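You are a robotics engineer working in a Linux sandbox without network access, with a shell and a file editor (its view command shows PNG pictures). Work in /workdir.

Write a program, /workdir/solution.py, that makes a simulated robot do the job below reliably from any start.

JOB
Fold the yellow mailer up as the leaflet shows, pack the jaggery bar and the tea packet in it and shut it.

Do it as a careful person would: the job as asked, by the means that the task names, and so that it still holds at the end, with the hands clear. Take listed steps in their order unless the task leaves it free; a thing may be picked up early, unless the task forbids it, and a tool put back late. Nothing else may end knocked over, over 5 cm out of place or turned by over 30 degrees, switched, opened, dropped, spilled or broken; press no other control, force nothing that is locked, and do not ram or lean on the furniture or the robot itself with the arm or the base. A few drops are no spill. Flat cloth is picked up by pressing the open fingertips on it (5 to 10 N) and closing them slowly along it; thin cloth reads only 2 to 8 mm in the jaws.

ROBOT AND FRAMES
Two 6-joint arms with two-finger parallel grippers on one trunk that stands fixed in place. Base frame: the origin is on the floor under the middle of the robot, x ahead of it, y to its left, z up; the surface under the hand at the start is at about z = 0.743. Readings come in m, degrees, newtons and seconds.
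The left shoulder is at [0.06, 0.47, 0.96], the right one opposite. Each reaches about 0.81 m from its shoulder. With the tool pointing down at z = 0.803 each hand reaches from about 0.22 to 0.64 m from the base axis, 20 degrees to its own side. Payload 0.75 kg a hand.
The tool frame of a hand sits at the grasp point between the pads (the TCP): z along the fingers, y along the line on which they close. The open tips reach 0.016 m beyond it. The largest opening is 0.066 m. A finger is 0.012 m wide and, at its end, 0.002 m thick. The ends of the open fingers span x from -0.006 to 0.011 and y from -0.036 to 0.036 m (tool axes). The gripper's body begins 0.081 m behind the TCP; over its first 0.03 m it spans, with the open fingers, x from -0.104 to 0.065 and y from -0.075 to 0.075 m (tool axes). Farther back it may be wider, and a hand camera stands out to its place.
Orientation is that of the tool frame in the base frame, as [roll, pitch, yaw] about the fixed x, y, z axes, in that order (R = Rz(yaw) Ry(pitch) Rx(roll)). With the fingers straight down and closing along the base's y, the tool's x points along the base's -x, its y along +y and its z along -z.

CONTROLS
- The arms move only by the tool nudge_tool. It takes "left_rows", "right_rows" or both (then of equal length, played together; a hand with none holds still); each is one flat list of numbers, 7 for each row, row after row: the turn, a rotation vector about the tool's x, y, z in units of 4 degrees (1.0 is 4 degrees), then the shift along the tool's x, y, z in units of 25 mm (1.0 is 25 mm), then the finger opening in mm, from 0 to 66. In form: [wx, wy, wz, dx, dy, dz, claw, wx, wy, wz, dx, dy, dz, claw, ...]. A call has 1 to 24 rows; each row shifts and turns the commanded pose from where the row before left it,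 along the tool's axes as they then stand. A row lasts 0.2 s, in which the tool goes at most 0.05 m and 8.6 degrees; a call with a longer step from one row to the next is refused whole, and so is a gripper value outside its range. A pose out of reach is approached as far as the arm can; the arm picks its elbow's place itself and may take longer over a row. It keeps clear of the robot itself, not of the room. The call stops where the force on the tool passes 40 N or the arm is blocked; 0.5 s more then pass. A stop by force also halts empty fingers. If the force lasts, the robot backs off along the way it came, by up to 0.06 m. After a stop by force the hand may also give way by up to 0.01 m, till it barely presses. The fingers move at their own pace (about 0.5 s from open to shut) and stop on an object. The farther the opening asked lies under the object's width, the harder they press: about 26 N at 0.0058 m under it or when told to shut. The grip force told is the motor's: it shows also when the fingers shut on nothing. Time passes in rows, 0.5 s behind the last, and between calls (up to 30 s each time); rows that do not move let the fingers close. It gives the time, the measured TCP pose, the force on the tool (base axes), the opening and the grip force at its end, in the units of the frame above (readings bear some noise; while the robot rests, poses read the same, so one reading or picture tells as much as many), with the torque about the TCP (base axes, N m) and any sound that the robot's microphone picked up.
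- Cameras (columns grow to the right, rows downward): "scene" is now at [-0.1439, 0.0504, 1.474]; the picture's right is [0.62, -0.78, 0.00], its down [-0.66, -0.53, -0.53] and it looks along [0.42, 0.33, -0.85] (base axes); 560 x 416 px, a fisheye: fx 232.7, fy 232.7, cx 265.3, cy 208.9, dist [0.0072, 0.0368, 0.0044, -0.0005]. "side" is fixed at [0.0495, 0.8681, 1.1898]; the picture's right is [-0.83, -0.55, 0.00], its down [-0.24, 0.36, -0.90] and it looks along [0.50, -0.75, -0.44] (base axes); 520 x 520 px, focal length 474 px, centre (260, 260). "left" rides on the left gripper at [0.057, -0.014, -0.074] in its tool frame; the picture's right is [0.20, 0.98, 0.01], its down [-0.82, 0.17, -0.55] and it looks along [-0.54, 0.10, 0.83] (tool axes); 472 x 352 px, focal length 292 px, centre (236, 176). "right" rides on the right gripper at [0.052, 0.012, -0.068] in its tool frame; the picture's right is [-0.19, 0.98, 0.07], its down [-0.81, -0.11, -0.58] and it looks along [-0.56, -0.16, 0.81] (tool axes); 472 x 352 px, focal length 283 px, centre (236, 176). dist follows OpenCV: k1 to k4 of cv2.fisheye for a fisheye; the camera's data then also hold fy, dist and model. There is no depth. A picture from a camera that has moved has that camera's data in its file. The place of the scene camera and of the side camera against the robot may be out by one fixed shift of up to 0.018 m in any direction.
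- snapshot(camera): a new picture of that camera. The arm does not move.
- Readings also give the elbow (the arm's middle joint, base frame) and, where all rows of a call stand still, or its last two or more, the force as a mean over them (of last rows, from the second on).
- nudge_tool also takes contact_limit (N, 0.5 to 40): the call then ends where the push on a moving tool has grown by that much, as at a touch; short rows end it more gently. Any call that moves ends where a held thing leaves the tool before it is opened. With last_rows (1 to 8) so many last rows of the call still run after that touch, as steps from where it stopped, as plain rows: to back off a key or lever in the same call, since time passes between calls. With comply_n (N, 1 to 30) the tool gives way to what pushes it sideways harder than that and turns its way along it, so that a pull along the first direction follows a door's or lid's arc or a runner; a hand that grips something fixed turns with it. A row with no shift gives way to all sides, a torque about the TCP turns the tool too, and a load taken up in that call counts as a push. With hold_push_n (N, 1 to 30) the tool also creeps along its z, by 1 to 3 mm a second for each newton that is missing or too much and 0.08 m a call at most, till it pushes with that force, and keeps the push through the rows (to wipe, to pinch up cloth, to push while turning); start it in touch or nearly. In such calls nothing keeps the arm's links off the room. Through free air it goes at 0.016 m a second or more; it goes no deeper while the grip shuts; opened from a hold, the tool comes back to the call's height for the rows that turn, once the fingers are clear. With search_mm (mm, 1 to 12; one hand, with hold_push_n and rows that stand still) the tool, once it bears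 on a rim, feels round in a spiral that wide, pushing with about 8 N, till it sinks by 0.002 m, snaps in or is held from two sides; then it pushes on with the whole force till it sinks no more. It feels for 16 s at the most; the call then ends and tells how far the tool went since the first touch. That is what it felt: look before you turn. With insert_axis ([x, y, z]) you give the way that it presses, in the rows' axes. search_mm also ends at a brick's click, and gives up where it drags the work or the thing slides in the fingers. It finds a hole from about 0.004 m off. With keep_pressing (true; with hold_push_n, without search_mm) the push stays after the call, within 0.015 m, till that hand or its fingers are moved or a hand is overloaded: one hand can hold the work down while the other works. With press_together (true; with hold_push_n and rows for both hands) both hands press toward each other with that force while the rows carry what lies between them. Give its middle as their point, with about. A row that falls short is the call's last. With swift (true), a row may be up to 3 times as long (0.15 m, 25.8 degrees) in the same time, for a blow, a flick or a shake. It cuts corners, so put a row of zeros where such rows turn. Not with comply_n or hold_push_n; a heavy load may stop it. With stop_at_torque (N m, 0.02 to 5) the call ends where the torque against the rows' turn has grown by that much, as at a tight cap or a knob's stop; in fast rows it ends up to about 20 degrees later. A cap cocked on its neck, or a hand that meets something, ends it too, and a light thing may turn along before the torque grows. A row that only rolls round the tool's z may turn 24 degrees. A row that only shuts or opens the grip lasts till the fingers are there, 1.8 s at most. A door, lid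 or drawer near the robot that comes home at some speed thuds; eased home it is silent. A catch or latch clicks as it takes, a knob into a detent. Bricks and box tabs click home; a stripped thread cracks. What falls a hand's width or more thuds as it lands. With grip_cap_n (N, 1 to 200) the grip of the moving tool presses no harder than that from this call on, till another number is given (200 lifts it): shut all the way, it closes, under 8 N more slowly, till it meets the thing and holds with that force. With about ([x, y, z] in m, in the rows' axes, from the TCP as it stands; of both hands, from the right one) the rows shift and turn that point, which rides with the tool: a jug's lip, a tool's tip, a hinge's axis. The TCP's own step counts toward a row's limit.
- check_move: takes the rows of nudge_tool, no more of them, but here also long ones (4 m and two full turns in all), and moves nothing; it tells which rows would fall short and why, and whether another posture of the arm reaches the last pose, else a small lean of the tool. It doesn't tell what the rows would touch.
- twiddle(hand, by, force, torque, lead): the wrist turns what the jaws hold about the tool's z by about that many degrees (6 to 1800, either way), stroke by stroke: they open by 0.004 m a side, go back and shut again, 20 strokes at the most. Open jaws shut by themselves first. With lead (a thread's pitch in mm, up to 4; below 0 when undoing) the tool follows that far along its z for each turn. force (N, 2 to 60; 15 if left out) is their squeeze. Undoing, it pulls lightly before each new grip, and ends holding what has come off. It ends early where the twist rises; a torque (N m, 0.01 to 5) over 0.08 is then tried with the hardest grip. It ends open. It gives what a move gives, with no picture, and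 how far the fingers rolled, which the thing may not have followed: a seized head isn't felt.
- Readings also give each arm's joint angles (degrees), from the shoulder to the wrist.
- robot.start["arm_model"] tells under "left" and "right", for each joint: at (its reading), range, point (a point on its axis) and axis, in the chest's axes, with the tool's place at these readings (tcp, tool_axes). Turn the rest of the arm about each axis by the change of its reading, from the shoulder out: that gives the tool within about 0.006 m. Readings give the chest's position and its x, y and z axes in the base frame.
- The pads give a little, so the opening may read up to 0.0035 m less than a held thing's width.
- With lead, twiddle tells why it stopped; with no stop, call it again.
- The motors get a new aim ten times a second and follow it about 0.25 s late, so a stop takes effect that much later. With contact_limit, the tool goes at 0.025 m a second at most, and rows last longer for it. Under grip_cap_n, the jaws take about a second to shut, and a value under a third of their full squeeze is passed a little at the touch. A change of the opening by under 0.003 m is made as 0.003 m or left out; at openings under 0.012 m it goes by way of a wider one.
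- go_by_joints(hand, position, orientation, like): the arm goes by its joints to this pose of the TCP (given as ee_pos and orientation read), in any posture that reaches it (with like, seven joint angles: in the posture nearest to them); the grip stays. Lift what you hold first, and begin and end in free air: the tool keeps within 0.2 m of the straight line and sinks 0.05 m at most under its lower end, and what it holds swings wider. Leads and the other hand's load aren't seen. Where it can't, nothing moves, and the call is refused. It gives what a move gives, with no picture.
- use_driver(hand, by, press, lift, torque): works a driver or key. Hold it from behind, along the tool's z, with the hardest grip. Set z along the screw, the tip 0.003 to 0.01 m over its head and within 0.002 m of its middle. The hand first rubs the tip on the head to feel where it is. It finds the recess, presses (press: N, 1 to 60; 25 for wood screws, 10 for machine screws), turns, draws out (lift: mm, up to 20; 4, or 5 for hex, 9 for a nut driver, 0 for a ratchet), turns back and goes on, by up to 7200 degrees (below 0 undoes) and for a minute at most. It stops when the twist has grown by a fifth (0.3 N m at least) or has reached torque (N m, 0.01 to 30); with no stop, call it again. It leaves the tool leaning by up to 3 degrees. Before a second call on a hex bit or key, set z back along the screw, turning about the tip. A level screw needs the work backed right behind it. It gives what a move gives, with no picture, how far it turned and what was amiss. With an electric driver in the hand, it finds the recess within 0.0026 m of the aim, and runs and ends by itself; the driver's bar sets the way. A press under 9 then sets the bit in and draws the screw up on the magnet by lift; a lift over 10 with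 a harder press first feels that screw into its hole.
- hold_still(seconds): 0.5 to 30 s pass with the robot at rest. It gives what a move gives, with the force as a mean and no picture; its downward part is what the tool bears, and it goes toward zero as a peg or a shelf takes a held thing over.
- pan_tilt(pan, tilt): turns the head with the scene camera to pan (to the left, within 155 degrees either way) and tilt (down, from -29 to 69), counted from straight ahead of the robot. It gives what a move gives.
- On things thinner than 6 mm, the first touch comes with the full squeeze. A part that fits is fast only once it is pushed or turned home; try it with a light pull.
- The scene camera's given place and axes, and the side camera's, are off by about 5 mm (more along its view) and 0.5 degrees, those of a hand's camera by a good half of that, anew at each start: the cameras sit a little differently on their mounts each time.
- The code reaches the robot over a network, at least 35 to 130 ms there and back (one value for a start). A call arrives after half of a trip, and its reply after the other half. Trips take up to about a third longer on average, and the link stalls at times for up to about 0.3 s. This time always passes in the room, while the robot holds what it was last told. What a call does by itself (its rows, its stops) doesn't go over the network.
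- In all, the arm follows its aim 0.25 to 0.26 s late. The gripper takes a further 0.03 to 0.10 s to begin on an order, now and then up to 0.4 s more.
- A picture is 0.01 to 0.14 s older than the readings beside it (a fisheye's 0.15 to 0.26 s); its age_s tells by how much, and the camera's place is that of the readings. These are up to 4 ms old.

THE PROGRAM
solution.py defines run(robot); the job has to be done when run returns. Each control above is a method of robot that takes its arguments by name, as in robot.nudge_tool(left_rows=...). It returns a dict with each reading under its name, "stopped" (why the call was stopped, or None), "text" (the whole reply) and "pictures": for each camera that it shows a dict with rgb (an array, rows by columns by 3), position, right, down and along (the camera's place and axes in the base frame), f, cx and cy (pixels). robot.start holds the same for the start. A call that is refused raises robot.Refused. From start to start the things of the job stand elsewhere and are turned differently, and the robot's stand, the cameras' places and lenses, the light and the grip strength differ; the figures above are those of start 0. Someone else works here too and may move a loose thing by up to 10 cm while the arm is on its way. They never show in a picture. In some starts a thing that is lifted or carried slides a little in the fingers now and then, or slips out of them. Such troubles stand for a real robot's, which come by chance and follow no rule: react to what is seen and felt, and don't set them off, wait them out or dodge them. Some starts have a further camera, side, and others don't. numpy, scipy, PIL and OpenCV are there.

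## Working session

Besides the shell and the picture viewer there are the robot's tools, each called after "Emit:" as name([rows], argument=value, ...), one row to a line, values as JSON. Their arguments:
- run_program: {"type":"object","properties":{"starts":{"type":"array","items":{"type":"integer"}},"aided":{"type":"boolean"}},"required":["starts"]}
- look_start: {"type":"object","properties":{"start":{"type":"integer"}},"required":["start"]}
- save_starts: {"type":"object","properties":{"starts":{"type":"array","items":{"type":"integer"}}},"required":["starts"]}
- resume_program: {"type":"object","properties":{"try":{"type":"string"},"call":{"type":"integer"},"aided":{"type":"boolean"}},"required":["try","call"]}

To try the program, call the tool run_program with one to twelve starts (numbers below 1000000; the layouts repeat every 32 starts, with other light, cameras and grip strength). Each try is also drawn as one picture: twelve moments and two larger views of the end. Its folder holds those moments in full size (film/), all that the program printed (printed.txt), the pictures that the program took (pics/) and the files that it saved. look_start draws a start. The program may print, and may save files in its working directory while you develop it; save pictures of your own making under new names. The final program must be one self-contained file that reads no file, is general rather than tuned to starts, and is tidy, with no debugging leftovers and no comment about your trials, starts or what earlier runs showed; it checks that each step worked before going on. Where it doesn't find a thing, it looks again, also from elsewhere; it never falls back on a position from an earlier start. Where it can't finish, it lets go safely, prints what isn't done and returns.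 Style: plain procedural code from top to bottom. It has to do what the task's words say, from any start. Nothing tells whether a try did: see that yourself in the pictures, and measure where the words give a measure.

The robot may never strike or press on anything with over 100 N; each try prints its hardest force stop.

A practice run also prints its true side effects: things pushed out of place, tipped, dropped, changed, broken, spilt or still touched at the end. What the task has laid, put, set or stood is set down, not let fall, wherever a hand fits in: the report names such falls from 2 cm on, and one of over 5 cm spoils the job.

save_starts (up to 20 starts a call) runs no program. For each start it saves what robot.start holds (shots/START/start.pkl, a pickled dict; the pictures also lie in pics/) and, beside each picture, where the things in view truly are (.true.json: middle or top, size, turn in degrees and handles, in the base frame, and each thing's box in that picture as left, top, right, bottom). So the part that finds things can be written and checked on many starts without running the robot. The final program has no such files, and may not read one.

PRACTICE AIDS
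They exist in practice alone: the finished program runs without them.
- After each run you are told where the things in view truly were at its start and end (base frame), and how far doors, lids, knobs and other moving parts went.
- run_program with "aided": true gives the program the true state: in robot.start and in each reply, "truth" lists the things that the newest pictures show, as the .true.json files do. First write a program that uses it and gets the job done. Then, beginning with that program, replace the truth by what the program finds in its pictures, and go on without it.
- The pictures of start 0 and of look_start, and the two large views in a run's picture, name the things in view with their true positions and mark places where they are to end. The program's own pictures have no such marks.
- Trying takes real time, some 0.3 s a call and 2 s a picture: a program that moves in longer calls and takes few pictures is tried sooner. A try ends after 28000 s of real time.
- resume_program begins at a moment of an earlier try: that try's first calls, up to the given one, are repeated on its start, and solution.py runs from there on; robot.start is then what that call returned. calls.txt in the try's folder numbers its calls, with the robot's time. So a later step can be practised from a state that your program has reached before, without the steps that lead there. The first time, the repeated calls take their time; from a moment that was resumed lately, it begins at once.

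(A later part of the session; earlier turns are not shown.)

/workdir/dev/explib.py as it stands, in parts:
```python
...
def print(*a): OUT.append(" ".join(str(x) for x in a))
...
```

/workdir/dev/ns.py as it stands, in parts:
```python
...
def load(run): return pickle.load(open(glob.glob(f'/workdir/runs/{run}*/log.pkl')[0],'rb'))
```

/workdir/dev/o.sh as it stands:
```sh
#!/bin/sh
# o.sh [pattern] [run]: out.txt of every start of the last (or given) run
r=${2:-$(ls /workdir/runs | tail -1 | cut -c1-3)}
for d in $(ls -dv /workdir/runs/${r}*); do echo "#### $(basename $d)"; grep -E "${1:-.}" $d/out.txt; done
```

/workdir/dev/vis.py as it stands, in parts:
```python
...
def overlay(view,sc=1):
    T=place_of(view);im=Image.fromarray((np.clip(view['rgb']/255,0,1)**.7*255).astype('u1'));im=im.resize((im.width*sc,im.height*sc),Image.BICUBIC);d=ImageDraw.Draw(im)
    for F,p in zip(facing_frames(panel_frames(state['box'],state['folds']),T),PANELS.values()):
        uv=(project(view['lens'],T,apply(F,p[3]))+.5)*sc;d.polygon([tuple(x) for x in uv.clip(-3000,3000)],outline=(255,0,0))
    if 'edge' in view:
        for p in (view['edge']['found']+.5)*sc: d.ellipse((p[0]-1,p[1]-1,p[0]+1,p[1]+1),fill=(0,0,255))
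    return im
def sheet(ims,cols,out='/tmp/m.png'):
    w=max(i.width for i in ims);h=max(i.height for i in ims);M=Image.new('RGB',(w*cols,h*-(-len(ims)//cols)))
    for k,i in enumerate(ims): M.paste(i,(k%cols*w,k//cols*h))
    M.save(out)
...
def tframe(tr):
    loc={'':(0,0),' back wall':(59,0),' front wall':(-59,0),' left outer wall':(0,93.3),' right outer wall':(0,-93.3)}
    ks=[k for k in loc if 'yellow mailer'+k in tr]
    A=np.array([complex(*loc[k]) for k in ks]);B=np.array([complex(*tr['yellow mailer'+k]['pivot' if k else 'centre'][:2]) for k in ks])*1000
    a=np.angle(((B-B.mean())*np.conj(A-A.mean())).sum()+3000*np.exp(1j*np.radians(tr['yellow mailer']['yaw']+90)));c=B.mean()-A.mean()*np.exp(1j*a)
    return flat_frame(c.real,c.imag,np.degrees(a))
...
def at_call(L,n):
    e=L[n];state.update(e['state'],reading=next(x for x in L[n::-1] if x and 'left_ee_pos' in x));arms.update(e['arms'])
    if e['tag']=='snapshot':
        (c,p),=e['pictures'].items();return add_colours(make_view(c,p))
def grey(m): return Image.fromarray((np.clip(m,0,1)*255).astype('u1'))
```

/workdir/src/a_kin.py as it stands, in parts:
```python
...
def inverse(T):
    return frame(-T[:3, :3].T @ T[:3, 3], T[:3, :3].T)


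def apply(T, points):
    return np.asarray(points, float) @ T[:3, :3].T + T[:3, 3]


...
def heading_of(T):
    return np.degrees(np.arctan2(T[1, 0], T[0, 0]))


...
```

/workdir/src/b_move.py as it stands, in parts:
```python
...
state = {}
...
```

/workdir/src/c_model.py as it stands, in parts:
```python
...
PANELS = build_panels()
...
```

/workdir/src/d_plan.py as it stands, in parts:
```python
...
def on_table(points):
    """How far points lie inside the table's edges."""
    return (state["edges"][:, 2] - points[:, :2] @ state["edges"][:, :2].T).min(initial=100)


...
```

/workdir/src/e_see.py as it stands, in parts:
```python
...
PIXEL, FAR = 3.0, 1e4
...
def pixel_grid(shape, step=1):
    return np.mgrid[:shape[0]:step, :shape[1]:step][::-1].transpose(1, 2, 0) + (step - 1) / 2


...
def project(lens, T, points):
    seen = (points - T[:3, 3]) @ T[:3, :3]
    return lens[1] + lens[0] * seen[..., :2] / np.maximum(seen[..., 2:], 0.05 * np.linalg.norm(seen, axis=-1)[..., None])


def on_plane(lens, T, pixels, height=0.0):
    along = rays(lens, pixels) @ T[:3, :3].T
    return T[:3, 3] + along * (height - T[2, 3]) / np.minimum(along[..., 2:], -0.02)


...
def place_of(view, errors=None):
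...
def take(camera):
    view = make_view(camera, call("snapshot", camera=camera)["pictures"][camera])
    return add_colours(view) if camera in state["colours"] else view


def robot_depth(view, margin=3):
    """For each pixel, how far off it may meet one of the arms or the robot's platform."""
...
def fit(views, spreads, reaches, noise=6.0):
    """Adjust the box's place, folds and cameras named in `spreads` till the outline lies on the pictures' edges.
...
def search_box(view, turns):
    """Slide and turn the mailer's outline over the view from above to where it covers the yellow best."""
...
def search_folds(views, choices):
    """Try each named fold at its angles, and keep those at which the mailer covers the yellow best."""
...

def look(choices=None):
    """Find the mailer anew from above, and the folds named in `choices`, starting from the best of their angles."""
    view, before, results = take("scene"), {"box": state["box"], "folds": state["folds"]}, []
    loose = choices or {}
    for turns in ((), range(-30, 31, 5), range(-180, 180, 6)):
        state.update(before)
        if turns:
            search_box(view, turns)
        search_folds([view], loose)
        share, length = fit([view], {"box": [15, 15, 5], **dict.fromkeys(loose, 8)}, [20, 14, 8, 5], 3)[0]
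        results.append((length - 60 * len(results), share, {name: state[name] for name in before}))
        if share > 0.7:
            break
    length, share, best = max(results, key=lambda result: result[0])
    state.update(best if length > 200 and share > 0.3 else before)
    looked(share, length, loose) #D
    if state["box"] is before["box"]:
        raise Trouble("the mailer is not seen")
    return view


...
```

Emit:
run_program(starts=[0,3,8,10,24,28], aided=true)

```text
start 0: the program ran to its end; ended at 435 s after 217 calls; force stops 0; side effects: tea mailer right side is still touched; picture: runs/060_start0/film.png
truly, at the start (base frame, m): yellow mailer middle [0.395, 0.279, 0.744], turned -81.0 degrees; jaggery bar middle [0.553, -0.054, 0.756], turned -116.0 degrees; yellow mailer inside top [0.399, 0.28, 0.746], turned -81.0 degrees; tea packet middle [0.472, -0.056, 0.757], turned -105.0 degrees; yellow mailer left outer wall middle [0.376, 0.404, 0.744], turned to -0.0 degrees (shut 90.0, open 0.0); yellow mailer left back ear middle [0.467, 0.407, 0.744], turned to 0.0 degrees (shut 90.0, open 0.0); yellow mailer back wall middle [0.486, 0.293, 0.744], turned to -0.0 degrees (shut 90.0, open 0.0); yellow mailer left wall top middle [0.371, 0.439, 0.744], turned to 0.0 degrees (shut 90.0, open 0.0); yellow mailer left front ear middle [0.289, 0.381, 0.744], turned to -0.0 degrees (shut 90.0, open 0.0); yellow mailer left inner wall middle [0.366, 0.474, 0.744], turned to 0.0 degrees (shut 90.0, open 0.0); yellow mailer front wall middle [0.305, 0.266, 0.744], turned to 0.0 degrees (shut 90.0, open 0.0); yellow mailer right inner wall middle [0.425, 0.084, 0.744], turned to 0.0 degrees (shut 90.0, open 0.0); yellow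 mailer right front ear middle [0.323, 0.151, 0.744], turned to -0.0 degrees (shut 90.0, open 0.0); yellow mailer left lid wing middle [0.559, 0.411, 0.744], turned to 0.0 degrees (shut 90.0, open 0.0); yellow mailer lid middle [0.575, 0.306, 0.744], turned to -0.0 degrees (shut 90.0, open 0.0); yellow mailer right wall top middle [0.419, 0.119, 0.744], turned to 0.0 degrees (shut 90.0, open 0.0)
truly, at the end (base frame, m): yellow mailer middle [0.496, 0.238, 0.745], turned -98.0 degrees; jaggery bar middle [0.555, -0.073, 0.756], turned -101.0 degrees; yellow mailer inside top [0.5, 0.237, 0.746], turned -98.0 degrees; tea packet middle [0.477, -0.094, 0.757], turned -91.0 degrees; yellow mailer right outer wall middle [0.478, 0.113, 0.744], turned to -0.0 degrees (shut 90.0, open 0.0); yellow mailer right wall top middle [0.473, 0.078, 0.744], turned to 0.2 degrees (shut 90.0, open 0.0); yellow mailer right front ear middle [0.391, 0.135, 0.75], turned to 1.2 degrees (shut 90.0, open 0.0); yellow mailer right inner wall middle [0.469, 0.043, 0.745], turned to 0.3 degrees (shut 90.0, open 0.0); yellow mailer front wall middle [0.406, 0.25, 0.75], turned to 10.1 degrees (shut 90.0, open 0.0); yellow mailer right back ear middle [0.55, 0.115, 0.775], turned to -23.3 degrees (shut 90.0, open 0.0); yellow mailer right lid wing middle [0.546, 0.124, 0.867], turned to 0.0 degrees (shut 90.0, open 0.0); yellow mailer back wall middle [0.556, 0.23, 0.777], turned to 86.7 degrees (shut 90.0, open 0.0); yellow mailer lid middle [0.56, 0.229, 0.867], turned to 0.5 degrees (shut 90.0, open 0.0); yellow mailer left front ear middle [0.423, 0.365, 0.75], turned to 0.5 degrees (shut 90.0, open 0.0); parcel tray middle [0.513, -0.081, 0.749], turned -79.0 degrees; yellow mailer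 left outer wall middle [0.513, 0.363, 0.745], turned to -0.0 degrees (shut 90.0, open 0.0)
truly, parts that move: yellow mailer left outer wall turns from 90 (shut) to 0 (open) degrees: -0 at the start, -0 to 0.1 on the way, -0 at the end; yellow mailer left back ear turns from 90 (shut) to 0 (open) degrees: 0 at the start, -40.2 to 0.1 on the way, -14.7 at the end; yellow mailer back wall turns from 90 (shut) to 0 (open) degrees: -0 at the start, -0 to 152.1 on the way, 86.7 at the end; yellow mailer left wall top turns from 90 (shut) to 0 (open) degrees: 0 at the start, 0 to 0.2 on the way, 0.2 at the end; yellow mailer left front ear turns from 90 (shut) to 0 (open) degrees: -0 at the start, -0 to 0.5 on the way, 0.5 at the end; yellow mailer left inner wall turns from 90 (shut) to 0 (open) degrees: 0 at the start, 0 to 0 on the way, -0 at the end; yellow mailer front wall turns from 90 (shut) to 0 (open) degrees: 0 at the start, 0 to 28.5 on the way, 10.1 at the end; yellow mailer right inner wall turns from 90 (shut) to 0 (open) degrees: 0 at the start, 0 to 0.6 on the way, 0.3 at the end
Trouble in raising the front wall: the front wall did not come up

start 3: the program ran to its end; ended at 441 s after 230 calls; force stops 0; side effects: none; picture: runs/060_start3/film.png
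truly, at the start (base frame, m): yellow mailer middle [0.333, 0.062, 0.74], turned -95.0 degrees; jaggery bar middle [0.399, -0.278, 0.753], turned -72.0 degrees; yellow mailer inside top [0.337, 0.062, 0.742], turned -95.0 degrees; tea packet middle [0.31, -0.257, 0.753], turned -109.0 degrees; parcel tray middle [0.355, -0.272, 0.745], turned 71.0 degrees; yellow mailer right inner wall middle [0.316, -0.134, 0.74], turned to 0.0 degrees (shut 90.0, open 0.0); yellow mailer right wall top middle [0.319, -0.099, 0.74], turned to 0.0 degrees (shut 90.0, open 0.0); yellow mailer right outer wall middle [0.322, -0.063, 0.74], turned to -0.0 degrees (shut 90.0, open 0.0); yellow mailer right back ear middle [0.413, -0.061, 0.74], turned to 0.0 degrees (shut 90.0, open 0.0); yellow mailer front wall middle [0.242, 0.07, 0.74], turned to 0.0 degrees (shut 90.0, open 0.0); yellow mailer left front ear middle [0.253, 0.186, 0.74], turned to -0.0 degrees (shut 90.0, open 0.0); yellow mailer right front ear middle [0.233, -0.046, 0.74], turned to -0.0 degrees (shut 90.0, open 0.0); yellow mailer right lid wing middle [0.505, -0.059, 0.74], turned to 0.0 degrees (shut 90.0, open 0.0); yellow mailer left outer wall middle [0.344, 0.188, 0.74], turned to -0.0 degrees (shut 90.0, open 0.0); yellow mailer back wall middle [0.424, 0.055, 0.74], turned to -0.0 degrees (shut 90.0, open 0.0); yellow mailer left wall top middle [0.347, 0.224, 0.74], turned to 0.0 degrees (shut 90.0, open 0.0)
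truly, at the end (base frame, m): yellow mailer middle [0.42, 0.165, 0.74], turned -83.0 degrees; jaggery bar middle [0.399, -0.278, 0.753], turned -72.0 degrees; yellow mailer inside top [0.424, 0.165, 0.742], turned -83.0 degrees; tea packet middle [0.31, -0.257, 0.753], turned -109.0 degrees; yellow mailer left front ear middle [0.352, 0.247, 0.781], turned to 90.6 degrees (shut 90.0, open 0.0); yellow mailer front wall middle [0.341, 0.156, 0.765], turned to 50.9 degrees (shut 90.0, open 0.0); yellow mailer left outer wall middle [0.405, 0.29, 0.74], turned to 0.1 degrees (shut 90.0, open 0.0); yellow mailer back wall middle [0.481, 0.172, 0.773], turned to 86.3 degrees (shut 90.0, open 0.0); yellow mailer left back ear middle [0.456, 0.283, 0.772], turned to 26.2 degrees (shut 90.0, open 0.0); yellow mailer left wall top middle [0.401, 0.325, 0.74], turned to 0.2 degrees (shut 90.0, open 0.0); yellow mailer lid middle [0.487, 0.172, 0.862], turned to -0.4 degrees (shut 90.0, open 0.0); yellow mailer left lid wing middle [0.472, 0.277, 0.863], turned to 6.2 degrees (shut 90.0, open 0.0); yellow mailer right front ear middle [0.356, 0.04, 0.765], turned to 1.2 degrees (shut 90.0, open 0.0); yellow mailer left inner wall middle [0.397, 0.36, 0.74], turned to 0.0 degrees (shut 90.0, open 0.0); yellow mailer right outer wall middle [0.434, 0.04, 0.74], turned to 0.1 degrees (shut 90.0, open 0.0); yellow mailer right back ear middle [0.504, 0.06, 0.771], turned to -23.3 degrees (shut 90.0, open 0.0)
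truly, parts that move: yellow mailer right inner wall turns from 90 (shut) to 0 (open) degrees: 0 at the start, 0 to 0.7 on the way, 0.2 at the end; yellow mailer right wall top turns from 90 (shut) to 0 (open) degrees: 0 at the start, -0.5 to 1 on the way, 0 at the end; yellow mailer right outer wall turns from 90 (shut) to 0 (open) degrees: -0 at the start, -0 to 2.8 on the way, 0.1 at the end; yellow mailer right back ear turns from 90 (shut) to 0 (open) degrees: 0 at the start, -44.5 to 0 on the way, -23.3 at the end; yellow mailer front wall turns from 90 (shut) to 0 (open) degrees: 0 at the start, 0 to 103.6 on the way, 50.9 at the end; yellow mailer left front ear turns from 90 (shut) to 0 (open) degrees: -0 at the start, -0 to 172 on the way, 90.6 at the end; yellow mailer right front ear turns from 90 (shut) to 0 (open) degrees: -0 at the start, -0 to 2.2 on the way, 1.2 at the end; yellow mailer right lid wing turns from 90 (shut) to 0 (open) degrees: 0 at the start, 0 to 0 on the way, 0 at the end
Trouble in closing the left side: a flap did not fold

start 8: the program ran to its end; ended at 397 s after 195 calls; force stops 0; side effects: none; picture: runs/060_start8/film.png
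truly, at the start (base frame, m): yellow mailer middle [0.33, 0.269, 0.748], turned -104.0 degrees; jaggery bar middle [0.389, -0.107, 0.761], turned -75.0 degrees; yellow mailer inside top [0.334, 0.268, 0.75], turned -104.0 degrees; tea packet middle [0.455, -0.055, 0.761], turned 128.0 degrees; parcel tray middle [0.422, -0.081, 0.753], turned 128.0 degrees; yellow mailer right inner wall middle [0.28, 0.078, 0.748], turned to 0.0 degrees (shut 90.0, open 0.0); yellow mailer right wall top middle [0.289, 0.113, 0.748], turned to 0.0 degrees (shut 90.0, open 0.0); yellow mailer right back ear middle [0.388, 0.134, 0.748], turned to 0.0 degrees (shut 90.0, open 0.0); yellow mailer right outer wall middle [0.298, 0.147, 0.748], turned to -0.0 degrees (shut 90.0, open 0.0); yellow mailer right lid wing middle [0.479, 0.121, 0.748], turned to 0.0 degrees (shut 90.0, open 0.0); yellow mailer left back ear middle [0.446, 0.359, 0.748], turned to 0.0 degrees (shut 90.0, open 0.0); yellow mailer back wall middle [0.419, 0.246, 0.748], turned to -0.0 degrees (shut 90.0, open 0.0); yellow mailer left outer wall middle [0.361, 0.391, 0.748], turned to -0.0 degrees (shut 90.0, open 0.0); yellow mailer left lid wing middle [0.533, 0.326, 0.748], turned to 0.0 degrees (shut 90.0, open 0.0); yellow mailer left wall top middle [0.37, 0.426, 0.748], turned to 0.0 degrees (shut 90.0, open 0.0); yellow mailer lid middle [0.506, 0.224, 0.748], turned to -0.0 degrees (shut 90.0, open 0.0)
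truly, at the end (base frame, m): yellow mailer middle [0.467, 0.253, 0.748], turned -106.0 degrees; jaggery bar middle [0.389, -0.11, 0.761], turned -78.0 degrees; yellow mailer inside top [0.471, 0.252, 0.75], turned -106.0 degrees; tea packet middle [0.457, -0.061, 0.761], turned 126.0 degrees; yellow mailer left front ear middle [0.422, 0.386, 0.773], turned to 0.1 degrees (shut 90.0, open 0.0); yellow mailer front wall middle [0.39, 0.274, 0.773], turned to 50.8 degrees (shut 90.0, open 0.0); yellow mailer left inner wall middle [0.52, 0.443, 0.748], turned to -0.0 degrees (shut 90.0, open 0.0); yellow mailer left wall top middle [0.51, 0.409, 0.748], turned to 0.2 degrees (shut 90.0, open 0.0); yellow mailer left lid wing middle [0.556, 0.338, 0.871], turned to 8.2 degrees (shut 90.0, open 0.0); yellow mailer left outer wall middle [0.501, 0.374, 0.748], turned to -0.0 degrees (shut 90.0, open 0.0); yellow mailer left back ear middle [0.563, 0.346, 0.779], turned to -13.8 degrees (shut 90.0, open 0.0); yellow mailer tuck flap middle [0.536, 0.233, 0.957], turned to 0.1 degrees (shut 90.0, open 0.0); yellow mailer lid middle [0.531, 0.235, 0.871], turned to 0.5 degrees (shut 90.0, open 0.0); napkin middle [0.591, -0.335, 0.77], its own corners [[0.592, -0.316, 0.747], [0.58, -0.435, 0.755], [0.617, -0.451, 0.747], [0.668, -0.219, 0.747]], 30% lying open; yellow mailer back wall middle [0.526, 0.236, 0.781], turned to 86.2 degrees (shut 90.0, open 0.0); yellow mailer right front ear middle [0.36, 0.162, 0.773], turned to 1.2 degrees (shut 90.0, open 0.0)
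truly, parts that move: yellow mailer right inner wall turns from 90 (shut) to 0 (open) degrees: 0 at the start, 0 to 0.6 on the way, 0.3 at the end; yellow mailer right wall top turns from 90 (shut) to 0 (open) degrees: 0 at the start, -0.6 to 0.2 on the way, 0.2 at the end; yellow mailer right back ear turns from 90 (shut) to 0 (open) degrees: 0 at the start, -45.7 to 0 on the way, -24.2 at the end; yellow mailer right outer wall turns from 90 (shut) to 0 (open) degrees: -0 at the start, -0.1 to 2.1 on the way, 0.2 at the end; yellow mailer right lid wing turns from 90 (shut) to 0 (open) degrees: 0 at the start, 0 to 0 on the way, 0 at the end; yellow mailer left back ear turns from 90 (shut) to 0 (open) degrees: 0 at the start, -40.4 to 0.1 on the way, -13.8 at the end; yellow mailer back wall turns from 90 (shut) to 0 (open) degrees: -0 at the start, -0 to 152.4 on the way, 86.2 at the end; yellow mailer left outer wall turns from 90 (shut) to 0 (open) degrees: -0 at the start, -0 to 0.2 on the way, -0 at the end
Trouble in closing the left side: the mailer is not seen

start 10: the program ran to its end; ended at 334 s after 167 calls; force stops 0; side effects: none; picture: runs/060_start10/film.png
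truly, at the start (base frame, m): yellow mailer middle [0.293, 0.203, 0.732], turned -103.0 degrees; jaggery bar middle [0.335, -0.203, 0.744], turned -10.0 degrees; yellow mailer inside top [0.297, 0.202, 0.733], turned -103.0 degrees; tea packet middle [0.353, -0.107, 0.745], turned 38.0 degrees; parcel tray middle [0.344, -0.155, 0.736], turned -11.0 degrees; yellow mailer right inner wall middle [0.248, 0.011, 0.732], turned to 0.0 degrees (shut 90.0, open 0.0); yellow mailer right back ear middle [0.355, 0.069, 0.732], turned to 0.0 degrees (shut 90.0, open 0.0); yellow mailer right wall top middle [0.256, 0.045, 0.732], turned to 0.0 degrees (shut 90.0, open 0.0); yellow mailer right lid wing middle [0.446, 0.058, 0.732], turned to 0.0 degrees (shut 90.0, open 0.0); yellow mailer right outer wall middle [0.265, 0.08, 0.732], turned to -0.0 degrees (shut 90.0, open 0.0); yellow mailer back wall middle [0.382, 0.182, 0.732], turned to -0.0 degrees (shut 90.0, open 0.0); yellow mailer front wall middle [0.204, 0.223, 0.732], turned to 0.0 degrees (shut 90.0, open 0.0); yellow mailer right front ear middle [0.179, 0.11, 0.732], turned to -0.0 degrees (shut 90.0, open 0.0); yellow mailer left outer wall middle [0.322, 0.326, 0.732], turned to -0.0 degrees (shut 90.0, open 0.0); yellow mailer left back ear middle [0.407, 0.296, 0.732], turned to 0.0 degrees (shut 90.0, open 0.0); yellow mailer lid middle [0.47, 0.162, 0.732], turned to -0.0 degrees (shut 90.0, open 0.0)
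truly, at the end (base frame, m): yellow mailer middle [0.361, 0.188, 0.732], turned -69.0 degrees; jaggery bar middle [0.358, -0.226, 0.744], turned -30.0 degrees; yellow mailer inside top [0.365, 0.189, 0.733], turned -69.0 degrees; tea packet middle [0.406, -0.142, 0.745], turned 19.0 degrees; yellow mailer right outer wall middle [0.407, 0.07, 0.732], turned to 0.1 degrees (shut 90.0, open 0.0); yellow mailer left lid wing middle [0.492, 0.34, 0.772], turned to 56.3 degrees (shut 90.0, open 0.0); yellow mailer right front ear middle [0.319, 0.047, 0.732], turned to 0.1 degrees (shut 90.0, open 0.0); yellow mailer right wall top middle [0.419, 0.037, 0.732], turned to 0.9 degrees (shut 90.0, open 0.0); yellow mailer front wall middle [0.276, 0.155, 0.732], turned to 0.0 degrees (shut 90.0, open 0.0); yellow mailer right back ear middle [0.487, 0.112, 0.738], turned to 1.3 degrees (shut 90.0, open 0.0); yellow mailer left back ear middle [0.403, 0.328, 0.737], turned to 0.5 degrees (shut 90.0, open 0.0); yellow mailer back wall middle [0.446, 0.22, 0.737], turned to 9.7 degrees (shut 90.0, open 0.0); yellow mailer right inner wall middle [0.432, 0.004, 0.733], turned to 0.9 degrees (shut 90.0, open 0.0); yellow mailer left wall top middle [0.303, 0.339, 0.732], turned to -0.6 degrees (shut 90.0, open 0.0); yellow mailer lid middle [0.529, 0.252, 0.753], turned to 0.3 degrees (shut 90.0, open 0.0); yellow mailer left inner wall middle [0.29, 0.371, 0.732], turned to -0.5 degrees (shut 90.0, open 0.0)
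truly, parts that move: yellow mailer right inner wall turns from 90 (shut) to 0 (open) degrees: 0 at the start, 0 to 1.2 on the way, 0.9 at the end; yellow mailer right back ear turns from 90 (shut) to 0 (open) degrees: 0 at the start, 0 to 1.3 on the way, 1.3 at the end; yellow mailer right wall top turns from 90 (shut) to 0 (open) degrees: 0 at the start, -0.1 to 1.4 on the way, 0.9 at the end; yellow mailer right lid wing turns from 90 (shut) to 0 (open) degrees: 0 at the start, 0 to 1.4 on the way, 1.2 at the end; yellow mailer right outer wall turns from 90 (shut) to 0 (open) degrees: -0 at the start, -0 to 3.5 on the way, 0.1 at the end; yellow mailer back wall turns from 90 (shut) to 0 (open) degrees: -0 at the start, -0 to 11 on the way, 9.7 at the end; yellow mailer front wall turns from 90 (shut) to 0 (open) degrees: 0 at the start, 0 to 0 on the way, 0 at the end; yellow mailer right front ear turns from 90 (shut) to 0 (open) degrees: -0 at the start, -0 to 0.1 on the way, 0.1 at the end
Trouble in raising the back wall: the lid did not come up

start 24: the program ran to its end; ended at 925 s after 468 calls; force stops 0; side effects: none; picture: runs/060_start24/film.png
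truly, at the start (base frame, m): yellow mailer middle [0.45, 0.142, 0.733], turned -43.0 degrees; jaggery bar middle [0.411, -0.257, 0.745], turned -90.0 degrees; yellow mailer inside top [0.452, 0.145, 0.735], turned -43.0 degrees; tea packet middle [0.466, -0.179, 0.746], turned 101.0 degrees; yellow mailer front wall middle [0.388, 0.075, 0.733], turned to 0.0 degrees (shut 90.0, open 0.0); yellow mailer left front ear middle [0.303, 0.155, 0.733], turned to -0.0 degrees (shut 90.0, open 0.0); yellow mailer left outer wall middle [0.357, 0.228, 0.733], turned to -0.0 degrees (shut 90.0, open 0.0); yellow mailer left wall top middle [0.331, 0.252, 0.733], turned to -0.0 degrees (shut 90.0, open 0.0); yellow mailer back wall middle [0.512, 0.21, 0.733], turned to -0.0 degrees (shut 90.0, open 0.0); yellow mailer left back ear middle [0.426, 0.287, 0.733], turned to 0.0 degrees (shut 90.0, open 0.0); yellow mailer right front ear middle [0.474, -0.003, 0.733], turned to -0.0 degrees (shut 90.0, open 0.0); yellow mailer right outer wall middle [0.542, 0.057, 0.733], turned to -0.0 degrees (shut 90.0, open 0.0); yellow mailer left inner wall middle [0.305, 0.276, 0.733], turned to 0.0 degrees (shut 90.0, open 0.0); parcel tray middle [0.439, -0.218, 0.738], turned 144.0 degrees; yellow mailer right back ear middle [0.596, 0.13, 0.733], turned to 0.0 degrees (shut 90.0, open 0.0); yellow mailer right wall top middle [0.569, 0.032, 0.733], turned to 0.0 degrees (shut 90.0, open 0.0)
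truly, at the end (base frame, m): yellow mailer middle [0.378, 0.032, 0.733], turned -8.0 degrees; jaggery bar middle [0.379, 0.046, 0.744], turned -10.0 degrees; yellow mailer inside top [0.379, 0.036, 0.735], turned -8.0 degrees; tea packet middle [0.382, 0.049, 0.764], turned 170.0 degrees; parcel tray middle [0.437, -0.22, 0.738], turned 144.0 degrees; napkin middle [0.631, -0.378, 0.755], its own corners [[0.633, -0.36, 0.732], [0.613, -0.477, 0.74], [0.648, -0.496, 0.732], [0.715, -0.268, 0.732]], 30% lying open; yellow mailer back wall middle [0.387, 0.09, 0.766], turned to 91.2 degrees (shut 90.0, open 0.0); yellow mailer left back ear middle [0.294, 0.077, 0.764], turned to 89.5 degrees (shut 90.0, open 0.0)
truly, parts that move: yellow mailer front wall turns from 90 (shut) to 0 (open) degrees: 0 at the start, 0 to 103 on the way, 89.2 at the end; yellow mailer left front ear turns from 90 (shut) to 0 (open) degrees: -0 at the start, -0 to 172 on the way, 89.5 at the end; yellow mailer left outer wall turns from 90 (shut) to 0 (open) degrees: -0 at the start, -0.2 to 90.4 on the way, 89.7 at the end; yellow mailer left wall top turns from 90 (shut) to 0 (open) degrees: -0 at the start, -0.2 to 95.9 on the way, 79.4 at the end; yellow mailer back wall turns from 90 (shut) to 0 (open) degrees: -0 at the start, -0 to 151.9 on the way, 91.2 at the end; yellow mailer left back ear turns from 90 (shut) to 0 (open) degrees: 0 at the start, -39.3 to 172 on the way, 89.5 at the end; yellow mailer right front ear turns from 90 (shut) to 0 (open) degrees: -0 at the start, -0 to 172 on the way, 89.5 at the end; yellow mailer right outer wall turns from 90 (shut) to 0 (open) degrees: -0 at the start, -0 to 90.4 on the way, 89.7 at the end
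The mailer is folded, packed and shut.

start 28: the program ran to its end; ended at 485 s after 246 calls; force stops 0; side effects: none; picture: runs/060_start28/film.png
truly, at the start (base frame, m): yellow mailer middle [0.326, 0.162, 0.749], turned -36.0 degrees; jaggery bar middle [0.563, -0.158, 0.76], turned -140.0 degrees; yellow mailer inside top [0.328, 0.165, 0.75], turned -36.0 degrees; tea packet middle [0.504, -0.089, 0.762], turned 8.0 degrees; yellow mailer back wall middle [0.38, 0.236, 0.749], turned to -0.0 degrees (shut 90.0, open 0.0); yellow mailer lid middle [0.433, 0.308, 0.749], turned to -0.0 degrees (shut 90.0, open 0.0); yellow mailer left back ear middle [0.285, 0.304, 0.749], turned to 0.0 degrees (shut 90.0, open 0.0); yellow mailer right back ear middle [0.473, 0.166, 0.749], turned to 0.0 degrees (shut 90.0, open 0.0); yellow mailer left lid wing middle [0.348, 0.372, 0.749], turned to 0.0 degrees (shut 90.0, open 0.0); yellow mailer right lid wing middle [0.519, 0.246, 0.749], turned to 0.0 degrees (shut 90.0, open 0.0); yellow mailer left outer wall middle [0.224, 0.237, 0.749], turned to -0.0 degrees (shut 90.0, open 0.0); yellow mailer right outer wall middle [0.427, 0.088, 0.749], turned to -0.0 degrees (shut 90.0, open 0.0); yellow mailer tuck flap middle [0.484, 0.378, 0.749], turned to -0.0 degrees (shut 90.0, open 0.0); yellow mailer left wall top middle [0.195, 0.258, 0.749], turned to 0.0 degrees (shut 90.0, open 0.0); yellow mailer right wall top middle [0.456, 0.066, 0.749], turned to 0.0 degrees (shut 90.0, open 0.0); yellow mailer front wall middle [0.272, 0.089, 0.749], turned to 0.0 degrees (shut 90.0, open 0.0)
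truly, at the end (base frame, m): yellow mailer middle [0.425, 0.184, 0.749], turned -84.0 degrees; jaggery bar middle [0.569, -0.171, 0.76], turned -143.0 degrees; yellow mailer inside top [0.429, 0.184, 0.75], turned -84.0 degrees; tea packet middle [0.514, -0.099, 0.762], turned 5.0 degrees; yellow mailer front wall middle [0.346, 0.175, 0.774], turned to 50.5 degrees (shut 90.0, open 0.0); yellow mailer left front ear middle [0.357, 0.267, 0.79], turned to 90.0 degrees (shut 90.0, open 0.0); yellow mailer left inner wall middle [0.414, 0.288, 0.82], turned to 71.2 degrees (shut 90.0, open 0.0); yellow mailer left outer wall middle [0.413, 0.297, 0.774], turned to 51.5 degrees (shut 90.0, open 0.0); yellow mailer left wall top middle [0.41, 0.317, 0.803], turned to 32.8 degrees (shut 90.0, open 0.0); yellow mailer left back ear middle [0.453, 0.279, 0.784], turned to 87.0 degrees (shut 90.0, open 0.0); yellow mailer back wall middle [0.49, 0.191, 0.781], turned to 79.8 degrees (shut 90.0, open 0.0); yellow mailer left lid wing middle [0.475, 0.285, 0.873], turned to 58.0 degrees (shut 90.0, open 0.0); yellow mailer right front ear middle [0.36, 0.059, 0.773], turned to 1.2 degrees (shut 90.0, open 0.0); yellow mailer lid middle [0.506, 0.193, 0.869], turned to -0.1 degrees (shut 90.0, open 0.0); yellow mailer right outer wall middle [0.439, 0.059, 0.749], turned to 0.0 degrees (shut 90.0, open 0.0); yellow mailer right back ear middle [0.511, 0.078, 0.778], turned to -21.0 degrees (shut 90.0, open 0.0)
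truly, parts that move: yellow mailer back wall turns from 90 (shut) to 0 (open) degrees: -0 at the start, -0 to 152.6 on the way, 79.8 at the end; yellow mailer lid turns from 90 (shut) to 0 (open) degrees: -0 at the start, -7.4 to 8.5 on the way, -0.1 at the end; yellow mailer left back ear turns from 90 (shut) to 0 (open) degrees: 0 at the start, -41.5 to 172 on the way, 87 at the end; yellow mailer right back ear turns from 90 (shut) to 0 (open) degrees: 0 at the start, -46.5 to 0 on the way, -21 at the end; yellow mailer left lid wing turns from 90 (shut) to 0 (open) degrees: 0 at the start, 0 to 128.6 on the way, 58 at the end; yellow mailer right lid wing turns from 90 (shut) to 0 (open) degrees: 0 at the start, 0 to 0 on the way, 0 at the end; yellow mailer left outer wall turns from 90 (shut) to 0 (open) degrees: -0 at the start, -0 to 90.5 on the way, 51.5 at the end; yellow mailer right outer wall turns from 90 (shut) to 0 (open) degrees: -0 at the start, -0.3 to 0.2 on the way, 0 at the end
Trouble in closing the left side: the left side's tabs did not click home
```

```bash
cd /workdir; dev/o.sh '!!|EXC|^end|tight|no clear|wrong'
```

```text
#### 060_start0
tight 6
!! 180 the front wall did not come up raise_front_wall:1465
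!! 217 the front wall did not come up raise_front_wall:1465
end 2 t 435
#### 060_start3
!! 216 a flap did not fold close_left_side:1541 close_side:1522 fold_flap:1482
!! 230 the jaws missed the wall close_left_side:1537 carry:1189 hold_wall:1173
end 3 t 441
#### 060_start8
!! 193 the mailer is not seen close_left_side:1536 survey:1374 look:880
!! 195 the mailer is not seen close_left_side:1536 survey:1374 look:880
end 3 t 397
#### 060_start10
tight 6
!! 125 the lid did not come up raise_back_wall:1427
!! 167 the lid did not come up raise_back_wall:1427
end 1 t 333
#### 060_start24
tight -19
end 8 t 924
#### 060_start28
tight 6
!! 233 the left side's tabs did not click home close_left_side:1541 close_side:1525 roll_side:1514 Lo=58 Lt=34 Li=72 Lbe=87
!! 246 the jaws missed the wall close_left_side:1537 carry:1189 hold_wall:1173
end 3 t 485
```

```bash
cd /workdir; for s in 10 0; do echo "### $s"; sed -n '/step 1/,$p' runs/060_start$s/out.txt | grep -v '^[0-9]* look [0-9.]*$' | cut -c1-150; done
```

```text
### 10
== 78 step 1 t 144
place [370. 170.] 21 room 5
tight 6
84 dragged l[9 127 4]f[-3 2 1] r[53 -210 6]f[-10 -2 14] M[61 -9 26]
slid [-9 13] -8
92 dragged l[-1 148 3]f[-1 6 7] r[13 -204 6]f[7 7 7] M[18 -15 5]
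slid [7 -4] -2
106 pried w62.1 [1.1 2. 1.5] l[180 103 16]f[-10 8 21] Lw=28
112 look 0.9 Lw=8
121 under l[198 119 24]f[-4 8 6] r[-13 -58 10]f[5 4 21]
122 forked l[61 82 135]f[2 -1 -2] M[2 -2 -1] B=7 Lw=40
125 look 0.8 back:6
!! 125 the lid did not come up raise_back_wall:1427
== 130 step 1 t 251
place [370. 170.] 21 room 5
136 dragged l[5 152 3]f[4 -3 7] r[12 -198 6]f[3 -4 13] M[-9 9 4]
slid [-1 3] 0
140 look 0.8 lid=-2
148 pried w2.5 [0.7 -2.2 1.4] l[179 82 5]f[-5 4 7] M[-3 16 0] t8 lid=0 Lw=106
154 look 0.6 lid=-2 Lw=59
163 under l[201 120 24]f[-6 14 15] r[-11 -58 10]f[-4 -2 21] M[-2 1 0]
164 forked l[68 78 135]f[4 -1 -4] M[-2 1 0] B=11 lid=0
167 look 0.8 back:11 Lw=56
!! 167 the lid did not come up raise_back_wall:1427
end 1 t 333
### 0
== 75 step 1 t 139
place [340. 200.] 7 room 10
tight 6
82 dragged l[2 142 3]f[0 8 11] r[2 -214 4]f[4 7 9] M[-56 -61 -3]
slid [8 7] -1
89 dragged l[10 150 3]f[3 -1 0] r[8 -203 4]f[2 3 7] M[-13 -10 0]
slid [-4 -2] -1
103 pried w61.5 [1.5 3.6 0.6] l[181 103 15]f[-8 5 19] Lw=27
109 look 0.9 Lw=7
116 under l[196 120 23]f[-6 11 13] r[-12 -58 9]f[2 2 18]
117 forked l[58 89 134]f[6 2 -4] M[5 -4 -4] B=80 lid=8 Lw=13
120 look 0.8 back:33 B=32 Lw=10
122 look 0.8 lid=1
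136 pressed 21 l[14 67 34]f[8 -4 25] B=152 Lbe=-40 Rbe=-44
139 look 0.7 back:92 Lbe=-21 Rbe=-23
== 140 step 2 t 271
place [465. 245.] -7 room 2
143 look 0.7 B=91
147 held w2.0 l[59 72 50]f[-5 -2 2] M[123 46 -10] Lbe=-7 Lw=8
150 look 0.7 Lbe=-15
163 pried w28.1 [5. -2.4 1.8] l[-69 3 8]f[2 1 11] M[2 -2 0] F=4 B=89
168 look 0.5 M[-3 0 0]
170 look 0.5 M[-13 2 -3]
172 look 0.6 M[-13 2 -3]
177 under l[-89 -85 12]f[-10 4 13] r[12 -110 10]f[2 2 14] M[-13 2 -3] F=-0
180 pinched w0.0 l[-61 -78 30]f[0 -1 1] M[-13 2 -3] F=3
!! 180 the front wall did not come up raise_front_wall:1465
== 185 step 2 t 364
place [465. 245.] -7 room 2
197 pried w63.2 [2.6 -0.8 0.3] l[-78 3 14]f[-13 5 26] M[3 -1 0] F=28
202 look 0.5 F=9
204 look 0.5 M[-13 1 -3]
206 look 0.5 M[-14 2 -3]
214 under l[-113 -79 9]f[-11 4 6] r[-12 -106 10]f[0 0 15] M[11 -4 -4] F=1 B=87
217 pinched w0.0 l[-85 -74 33]f[1 -1 2] M[16 -5 -5] F=10
!! 217 the front wall did not come up raise_front_wall:1465
end 2 t 435
```

```bash
cd /workdir; for s in 3 28; do echo "### $s"; sed -n '/step 3/,/^!!/p' runs/060_start$s/out.txt | head -26 | grep -v '^[0-9]* look [0-9.]*$' | cut -c1-150; done; echo; sed -n '/step 2/,$p' runs/060_start8/out.txt | cut -c1-150
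```

```text
### 3
== 184 step 3 t 346 F=51 B=86
187 look 0.5 M[3 1 1]
place [400. 165.] 0 room 9
189 look 0.5 M[5 0 -1]
193 held w2.0 l[-59 40 38]f[2 1 7] M[-64 -20 0] F=90
199 held w2.0 r[-59 -42 33]f[-5 -8 2] B=85
205 ploughed l[-54 64 40]f[-3 2 3] M[3 1 0] Lfe=147
207 flap shut w6.5 l[-56 61 41]f[5 0 0] M[1 3 1] Lfe=172
211 look 0.6 Lfe=91
214 ploughed l[47 60 44]f[-3 1 2] M[4 -2 0] B=87 Lbe=38 Lw=10
216 flap shut w2.0 l[59 59 45]f[-3 1 3] B=91 Lbe=8 Lw=6
!! 216 a flap did not fold close_left_side:1541 close_side:1522 fold_flap:1482
== 221 step 3 t 421 F=51 B=86 Lbe=26
224 look 0.4 M[5 0 1]
place [400. 165.] 0 room 9
226 look 0.4 M[4 0 0]
!! 230 the jaws missed the wall close_left_side:1537 carry:1189 hold_wall:1173
### 28
== 185 step 3 t 365 B=86
188 look 0.5 M[3 -1 0]
place [400. 180.] 0 room 9
190 look 0.5 M[4 -1 -1]
194 held w1.9 l[-60 40 40]f[1 1 10] M[-66 -43 4] F=90
200 held w1.9 r[-59 -38 36]f[-5 -7 2] M[1 -2 0]
206 ploughed l[-57 66 40]f[-3 2 3] M[5 -2 -1] Lfe=148
208 flap shut w6.5 l[-58 63 42]f[3 0 0] M[2 0 0] Lfe=172
212 look 0.6 Lfe=91
215 ploughed l[49 64 46]f[-4 1 2] M[2 -3 -1] B=82 Lbe=133
217 flap shut w6.2 l[59 62 47]f[1 0 -4] M[1 -2 0] B=86 lid=-7 Lbe=172 Lw=39
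220 look 0.6 B=84 lid=-0
222 under l[6 226 4]f[5 5 -4] M[0 -4 0] t11 F=79 Lbe=87
225 rolled w34 l[4 79 23]f[-5 -2 18] M[2 -2 0] F=89 B=77 Lo=89 Lt=45 Li=108 Lbe=89 Lw=67
227 shut w9.7 l[3 90 20]f[7 -1 -2] M[2 -1 0] Lt=53 Li=125 Rbe=-21 Lw=59
230 down w9.5 l[4 91 18]f[-5 5 33] B=80 Lt=56 Li=122
!! 233 the left side's tabs did not click home close_left_side:1541 close_side:1525 roll_side:1514 Lo=58 Lt=34 Li=72 Lbe=87
== 238 step 3 t 467 F=50 Lo=52
241 look 0.4 M[5 -2 -2]
place [385. 90.] -14 room 10
243 look 0.5 M[5 -2 -2]
!! 246 the jaws missed the wall close_left_side:1537 carry:1189 hold_wall:1173

== 139 step 2 t 276
place [465. 245.] -14 room 2
143 look 0.7 B=92
147 held w2.0 l[58 71 49]f[-7 0 4] M[140 81 -9] Lbe=-5 Lw=8
150 look 0.7 Lbe=-14
163 pried w62.4 [-1.1 0.5 1.1] l[-80 3 14]f[-11 3 25] M[2 0 -1] F=25
168 look 0.6 F=7
171 look 0.6
181 under l[-106 -75 10]f[-11 3 12] r[-10 -112 11]f[2 2 16] F=9
184 pinched w1.7 l[-83 -73 28]f[-2 2 2] M[3 0 -1] F=48
== 190 step 3 t 385 F=51 B=86
193 look 0.2 M[0 4 1]
!! 193 the mailer is not seen close_left_side:1536 survey:1374 look:880
== 194 step 3 t 397
195 look 0.2 M[0 4 1]
!! 195 the mailer is not seen close_left_side:1536 survey:1374 look:880
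end 3 t 397
```

```bash
cd /workdir/dev; cat >> vis.py <<'E'
def crop(v,im,sc=2,r=95):
    c=project(v['lens'],place_of(v),apply(state['box'],(25,0,40)))*sc;return im.crop((int(c[0]-r*sc),int(c[1]-r*sc*.85),int(c[0]+r*sc),int(c[1]+r*sc*.85)))
def pair(v,sc=2): return [crop(v,overlay(v,sc),sc),crop(v,grey(v['yellow']*.7+.3*(robot_depth(v)<FAR)).resize((450*sc,300*sc)),sc)]
E
python3 - <<'E'
from vis import *
ims=[]
for r,n in (('060_start8',193),('060_start0',170),('060_start3',189)):
    L=load(r);v=at_call(L,n);v0=v;state['box']=L[n+1]['state']['box'];print(fit([v],{'box':[15,15,5]},[5],3),state['colours']['scene']);ims+=pair(v)
sheet(ims[::2]+ims[1::2],3)
E
```

```text
[[  0.3 450. ]] (array([0.8, 1. , 0.9], dtype=float32), np.float64(0.8910342454910278))
[[  0.6 375. ]] (array([0.8, 1. , 0.9], dtype=float32), np.float64(1.0442588925361633))
[[  0.5 615. ]] (array([0.8, 1. , 0.9], dtype=float32), np.float64(0.9138059616088867))
```

View /tmp/m.png

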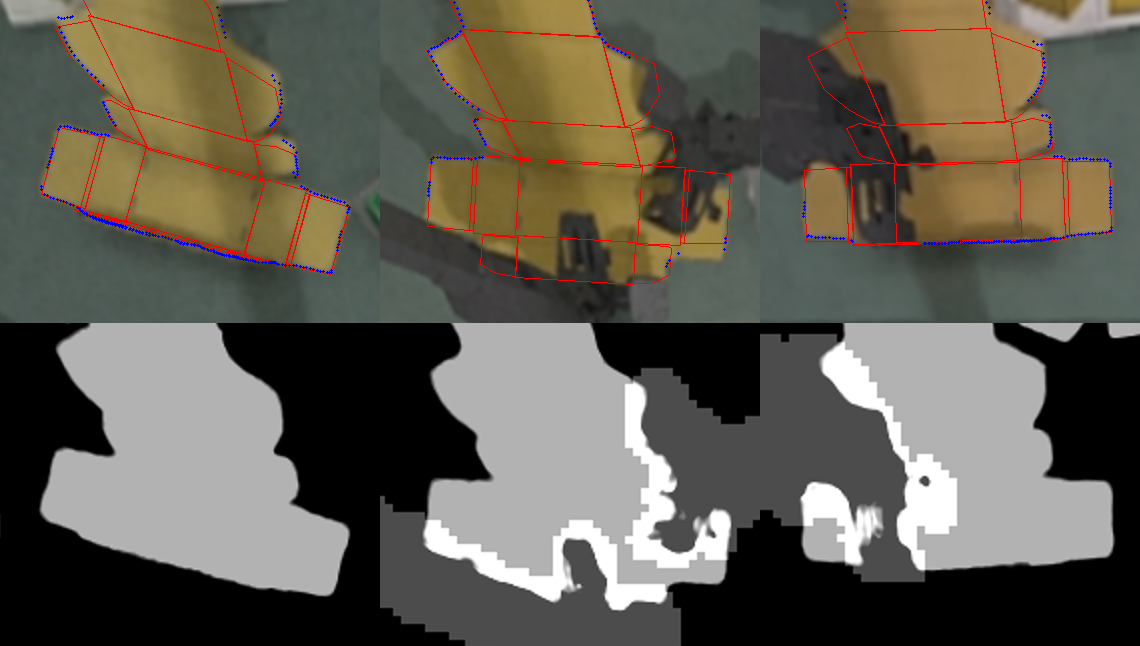

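```bash
cd /workdir; cat > dev/evl.py <<'E'
# evl.py runs...: replay look() on every logged scene picture
import vis,ns,multiprocessing as mp
from vis import *
def one(r):
    L=load(r);o=[]
    for n,e in enumerate(L):
        if not e or e['tag']!='snapshot' or 'scene' not in e['pictures'] or e['state']['step']<1: continue
        v=at_call(L,n);tr={t['name']:t for t in e['truth']};res=[]
        if 'yellow mailer' not in tr: continue
        ns.take=lambda c:v;ns.looked=lambda s,l,_:res.extend((s,l))
        try: look()
        except Trouble: pass
        D=inverse(state['box'])@state['gauge']@tframe(tr);o.append((int(r.split('t')[-1]),n,e['state']['step'],*res,*D[:2,3],heading_of(D)))
    return o
if __name__=='__main__':
    A=np.array(sum(mp.Pool(2).map(one,[p.split('/')[-1] for a in sys.argv[1:] for p in glob.glob(f'/workdir/runs/{a}*')]),[]));E=np.abs(A[:,5:]*[1,1,2]).max(axis=1)
    for k in np.unique(A[:,2]):
        m=A[:,2]==k;print(int(k),m.sum(),'share',np.percentile(A[m,3],[0,10,50]).round(2).tolist(),'len',A[m,4].min(),'bias',np.median(A[m,5:],axis=0),'err',np.percentile(E[m],[50,90,100]))
    print(A[np.argsort(-E)[:8]])
E
export OMP_NUM_THREADS=1 OPENBLAS_NUM_THREADS=1; cd dev; time python3 evl.py 058 059 060; cd ..; python3 - <<'E'
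s=open('src/e_see.py').read()
old=s[s.index("def look(choices"):s.index("        results.append((length - 60")]
new='''def slack():
    """How far the folds that are free to spring may be from where they are believed to be."""
    if state["folds"]["back"] < 15:
        return {}
    flaps = [name for name in PANELS if name.endswith(("ear", "wing", "tuck"))]
    return {**dict.fromkeys(("front", "back"), 1 if state["folds"]["left outer"] > 80 else 5), "lid": 3, **dict.fromkeys(flaps, 8)}


def look(choices=None):
    """Find the mailer anew from above, and the folds named in `choices`, starting from the best of their angles."""
    view, before, results = take("scene"), {"box": state["box"], "folds": state["folds"]}, []
    loose = choices or {}
    for turns in ((), range(-30, 31, 5), range(-180, 180, 6)):
        state.update(before)
        if turns:
            search_box(view, turns)
        search_folds([view], loose)
        share, length = fit([view], {"box": [15, 15, 5], **slack(), **dict.fromkeys(loose, 8)}, [20, 14, 8, 5], 3)[0]
        state["folds"] = {**before["folds"], **{name: state["folds"][name] for name in loose}}
'''
s=s.replace(old,new)
open('src/e_see.py','w').write(s)
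E
cd dev; time python3 evl.py 058 059 060
```

```text
1 70 share [0.36, 0.54, 0.83] len 345.0 bias [ 0.1 -0.2  0. ] err [ 0.8  1.6 14.1]
2 36 share [0.43, 0.51, 0.65] len 300.0 bias [-1.  -0.3 -0.2] err [ 1.2  9.7 13.7]
3 29 share [0.22, 0.4, 0.56] len 385.0 bias [0.8 0.3 0.1] err [1.9 4.6 4.9]
4 16 share [0.63, 0.64, 0.7] len 710.0 bias [-0.6  0.9  0.1] err [1.3 2.  2.5]
5 20 share [0.62, 0.66, 0.71] len 820.0 bias [-0.5 -1.1 -0.1] err [1.7 2.5 2.5]
6 14 share [0.46, 0.49, 0.67] len 610.0 bias [ 1.8 -0.4  0.4] err [1.9 4.4 5.4]
7 12 share [0.49, 0.55, 0.7] len 675.0 bias [ 1.6 -0.8 -0.4] err [2.3 3.8 6.9]
[[ 24.  151.    1.    0.4 460.   14.1  -1.7  -0.9]
 [  0.  206.    2.    0.5 370.  -13.7   1.6  -3.3]
 [  0.  204.    2.    0.5 360.  -13.5   1.4  -3.2]
 [  0.  172.    2.    0.6 385.  -13.    1.9  -3.4]
 [  0.  170.    2.    0.5 370.  -12.7   1.9  -3.3]
 [ 24.  431.    7.    0.6 675.    6.   -2.2   3.4]
 [ 28.  168.    2.    0.4 300.   -6.6  -0.3  -1.7]
 [ 24.  382.    6.    0.5 610.    4.4  -1.4   2.7]]
1 70 share [0.54, 0.71, 0.87] len 345.0 bias [ 0.  -0.2  0.1] err [0.8 1.3 2.4]
2 36 share [0.64, 0.8, 0.89] len 430.0 bias [-0.6 -0.4  0. ] err [0.9 1.6 1.9]
3 29 share [0.55, 0.63, 0.88] len 750.0 bias [ 0.9 -0.3  0. ] err [1.5 4.6 5. ]
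4 16 share [0.8, 0.83, 0.88] len 980.0 bias [-0.2  0.2  0.2] err [0.7 1.7 1.9]
5 20 share [0.8, 0.82, 0.86] len 1040.0 bias [-0.1 -1.4  0.6] err [1.8 2.5 2.7]
6 14 share [0.68, 0.72, 0.81] len 770.0 bias [ 0.2 -0.5 -0.1] err [1.4 1.9 2.3]
7 12 share [0.68, 0.73, 0.8] len 835.0 bias [ 0.1 -0.7 -0.4] err [1.8 2.3 2.9]
[[   3.   224.     3.     0.6  845.     5.     0.6    0.3]
 [  28.   190.     3.     0.7  900.     4.8   -0.3   -1.6]
 [  28.   241.     3.     0.5  855.     4.6    0.4   -1.7]
 [  28.   243.     3.     0.6  845.     4.6    0.1   -1.5]
 [   3.   226.     3.     0.6  765.     4.2    0.1    0.6]
 [  28.   188.     3.     0.7 1210.     4.1   -0.9   -1. ]
 [   3.   187.     3.     0.7 1250.     3.7   -0.     0.3]
 [   3.   189.     3.     0.6  750.     3.     1.1   -0.4]]
real	0m23.576s
user	0m44.097s
sys	0m0.758s

real	0m9.898s
user	0m17.694s
sys	0m0.749s
```

```bash
cd /workdir/dev; cat >> vis.py <<'E'
def mapim(v,sc=2):
    im=overlay(v,sc);D=ImageDraw.Draw(im);P=state['things'].data[:-1]
    for p,z in zip((project(v['lens'],place_of(v),P*[1,1,0])+.5)*sc,P[:,2]): D.point(tuple(p),fill=(255,0,0) if z>61 else (0,255,255) if z>25 else (255,0,255))
    g=pixel_grid((300,450));m=np.array([on_table(p[None]) for p in on_plane(v['lens'],place_of(v),g[::2,::2]).reshape(-1,3)]);[D.point(tuple(p*sc),fill='white') for p in g[::2,::2].reshape(-1,2)[np.abs(m)<3]]
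    return im
E
python3 - <<'E'
from vis import *
ims=[]
for r,ns in (('060_start10',(77,86,94)),('060_start0',(74,91,150))):
    L=load(r)
    for n in ns:
        v=at_call(L,n);state['box']=L[n+1]['state']['box'];ims.append(mapim(v).crop((290,220,690,560)))
sheet(ims,3)
E
```

```text
(no output)
```

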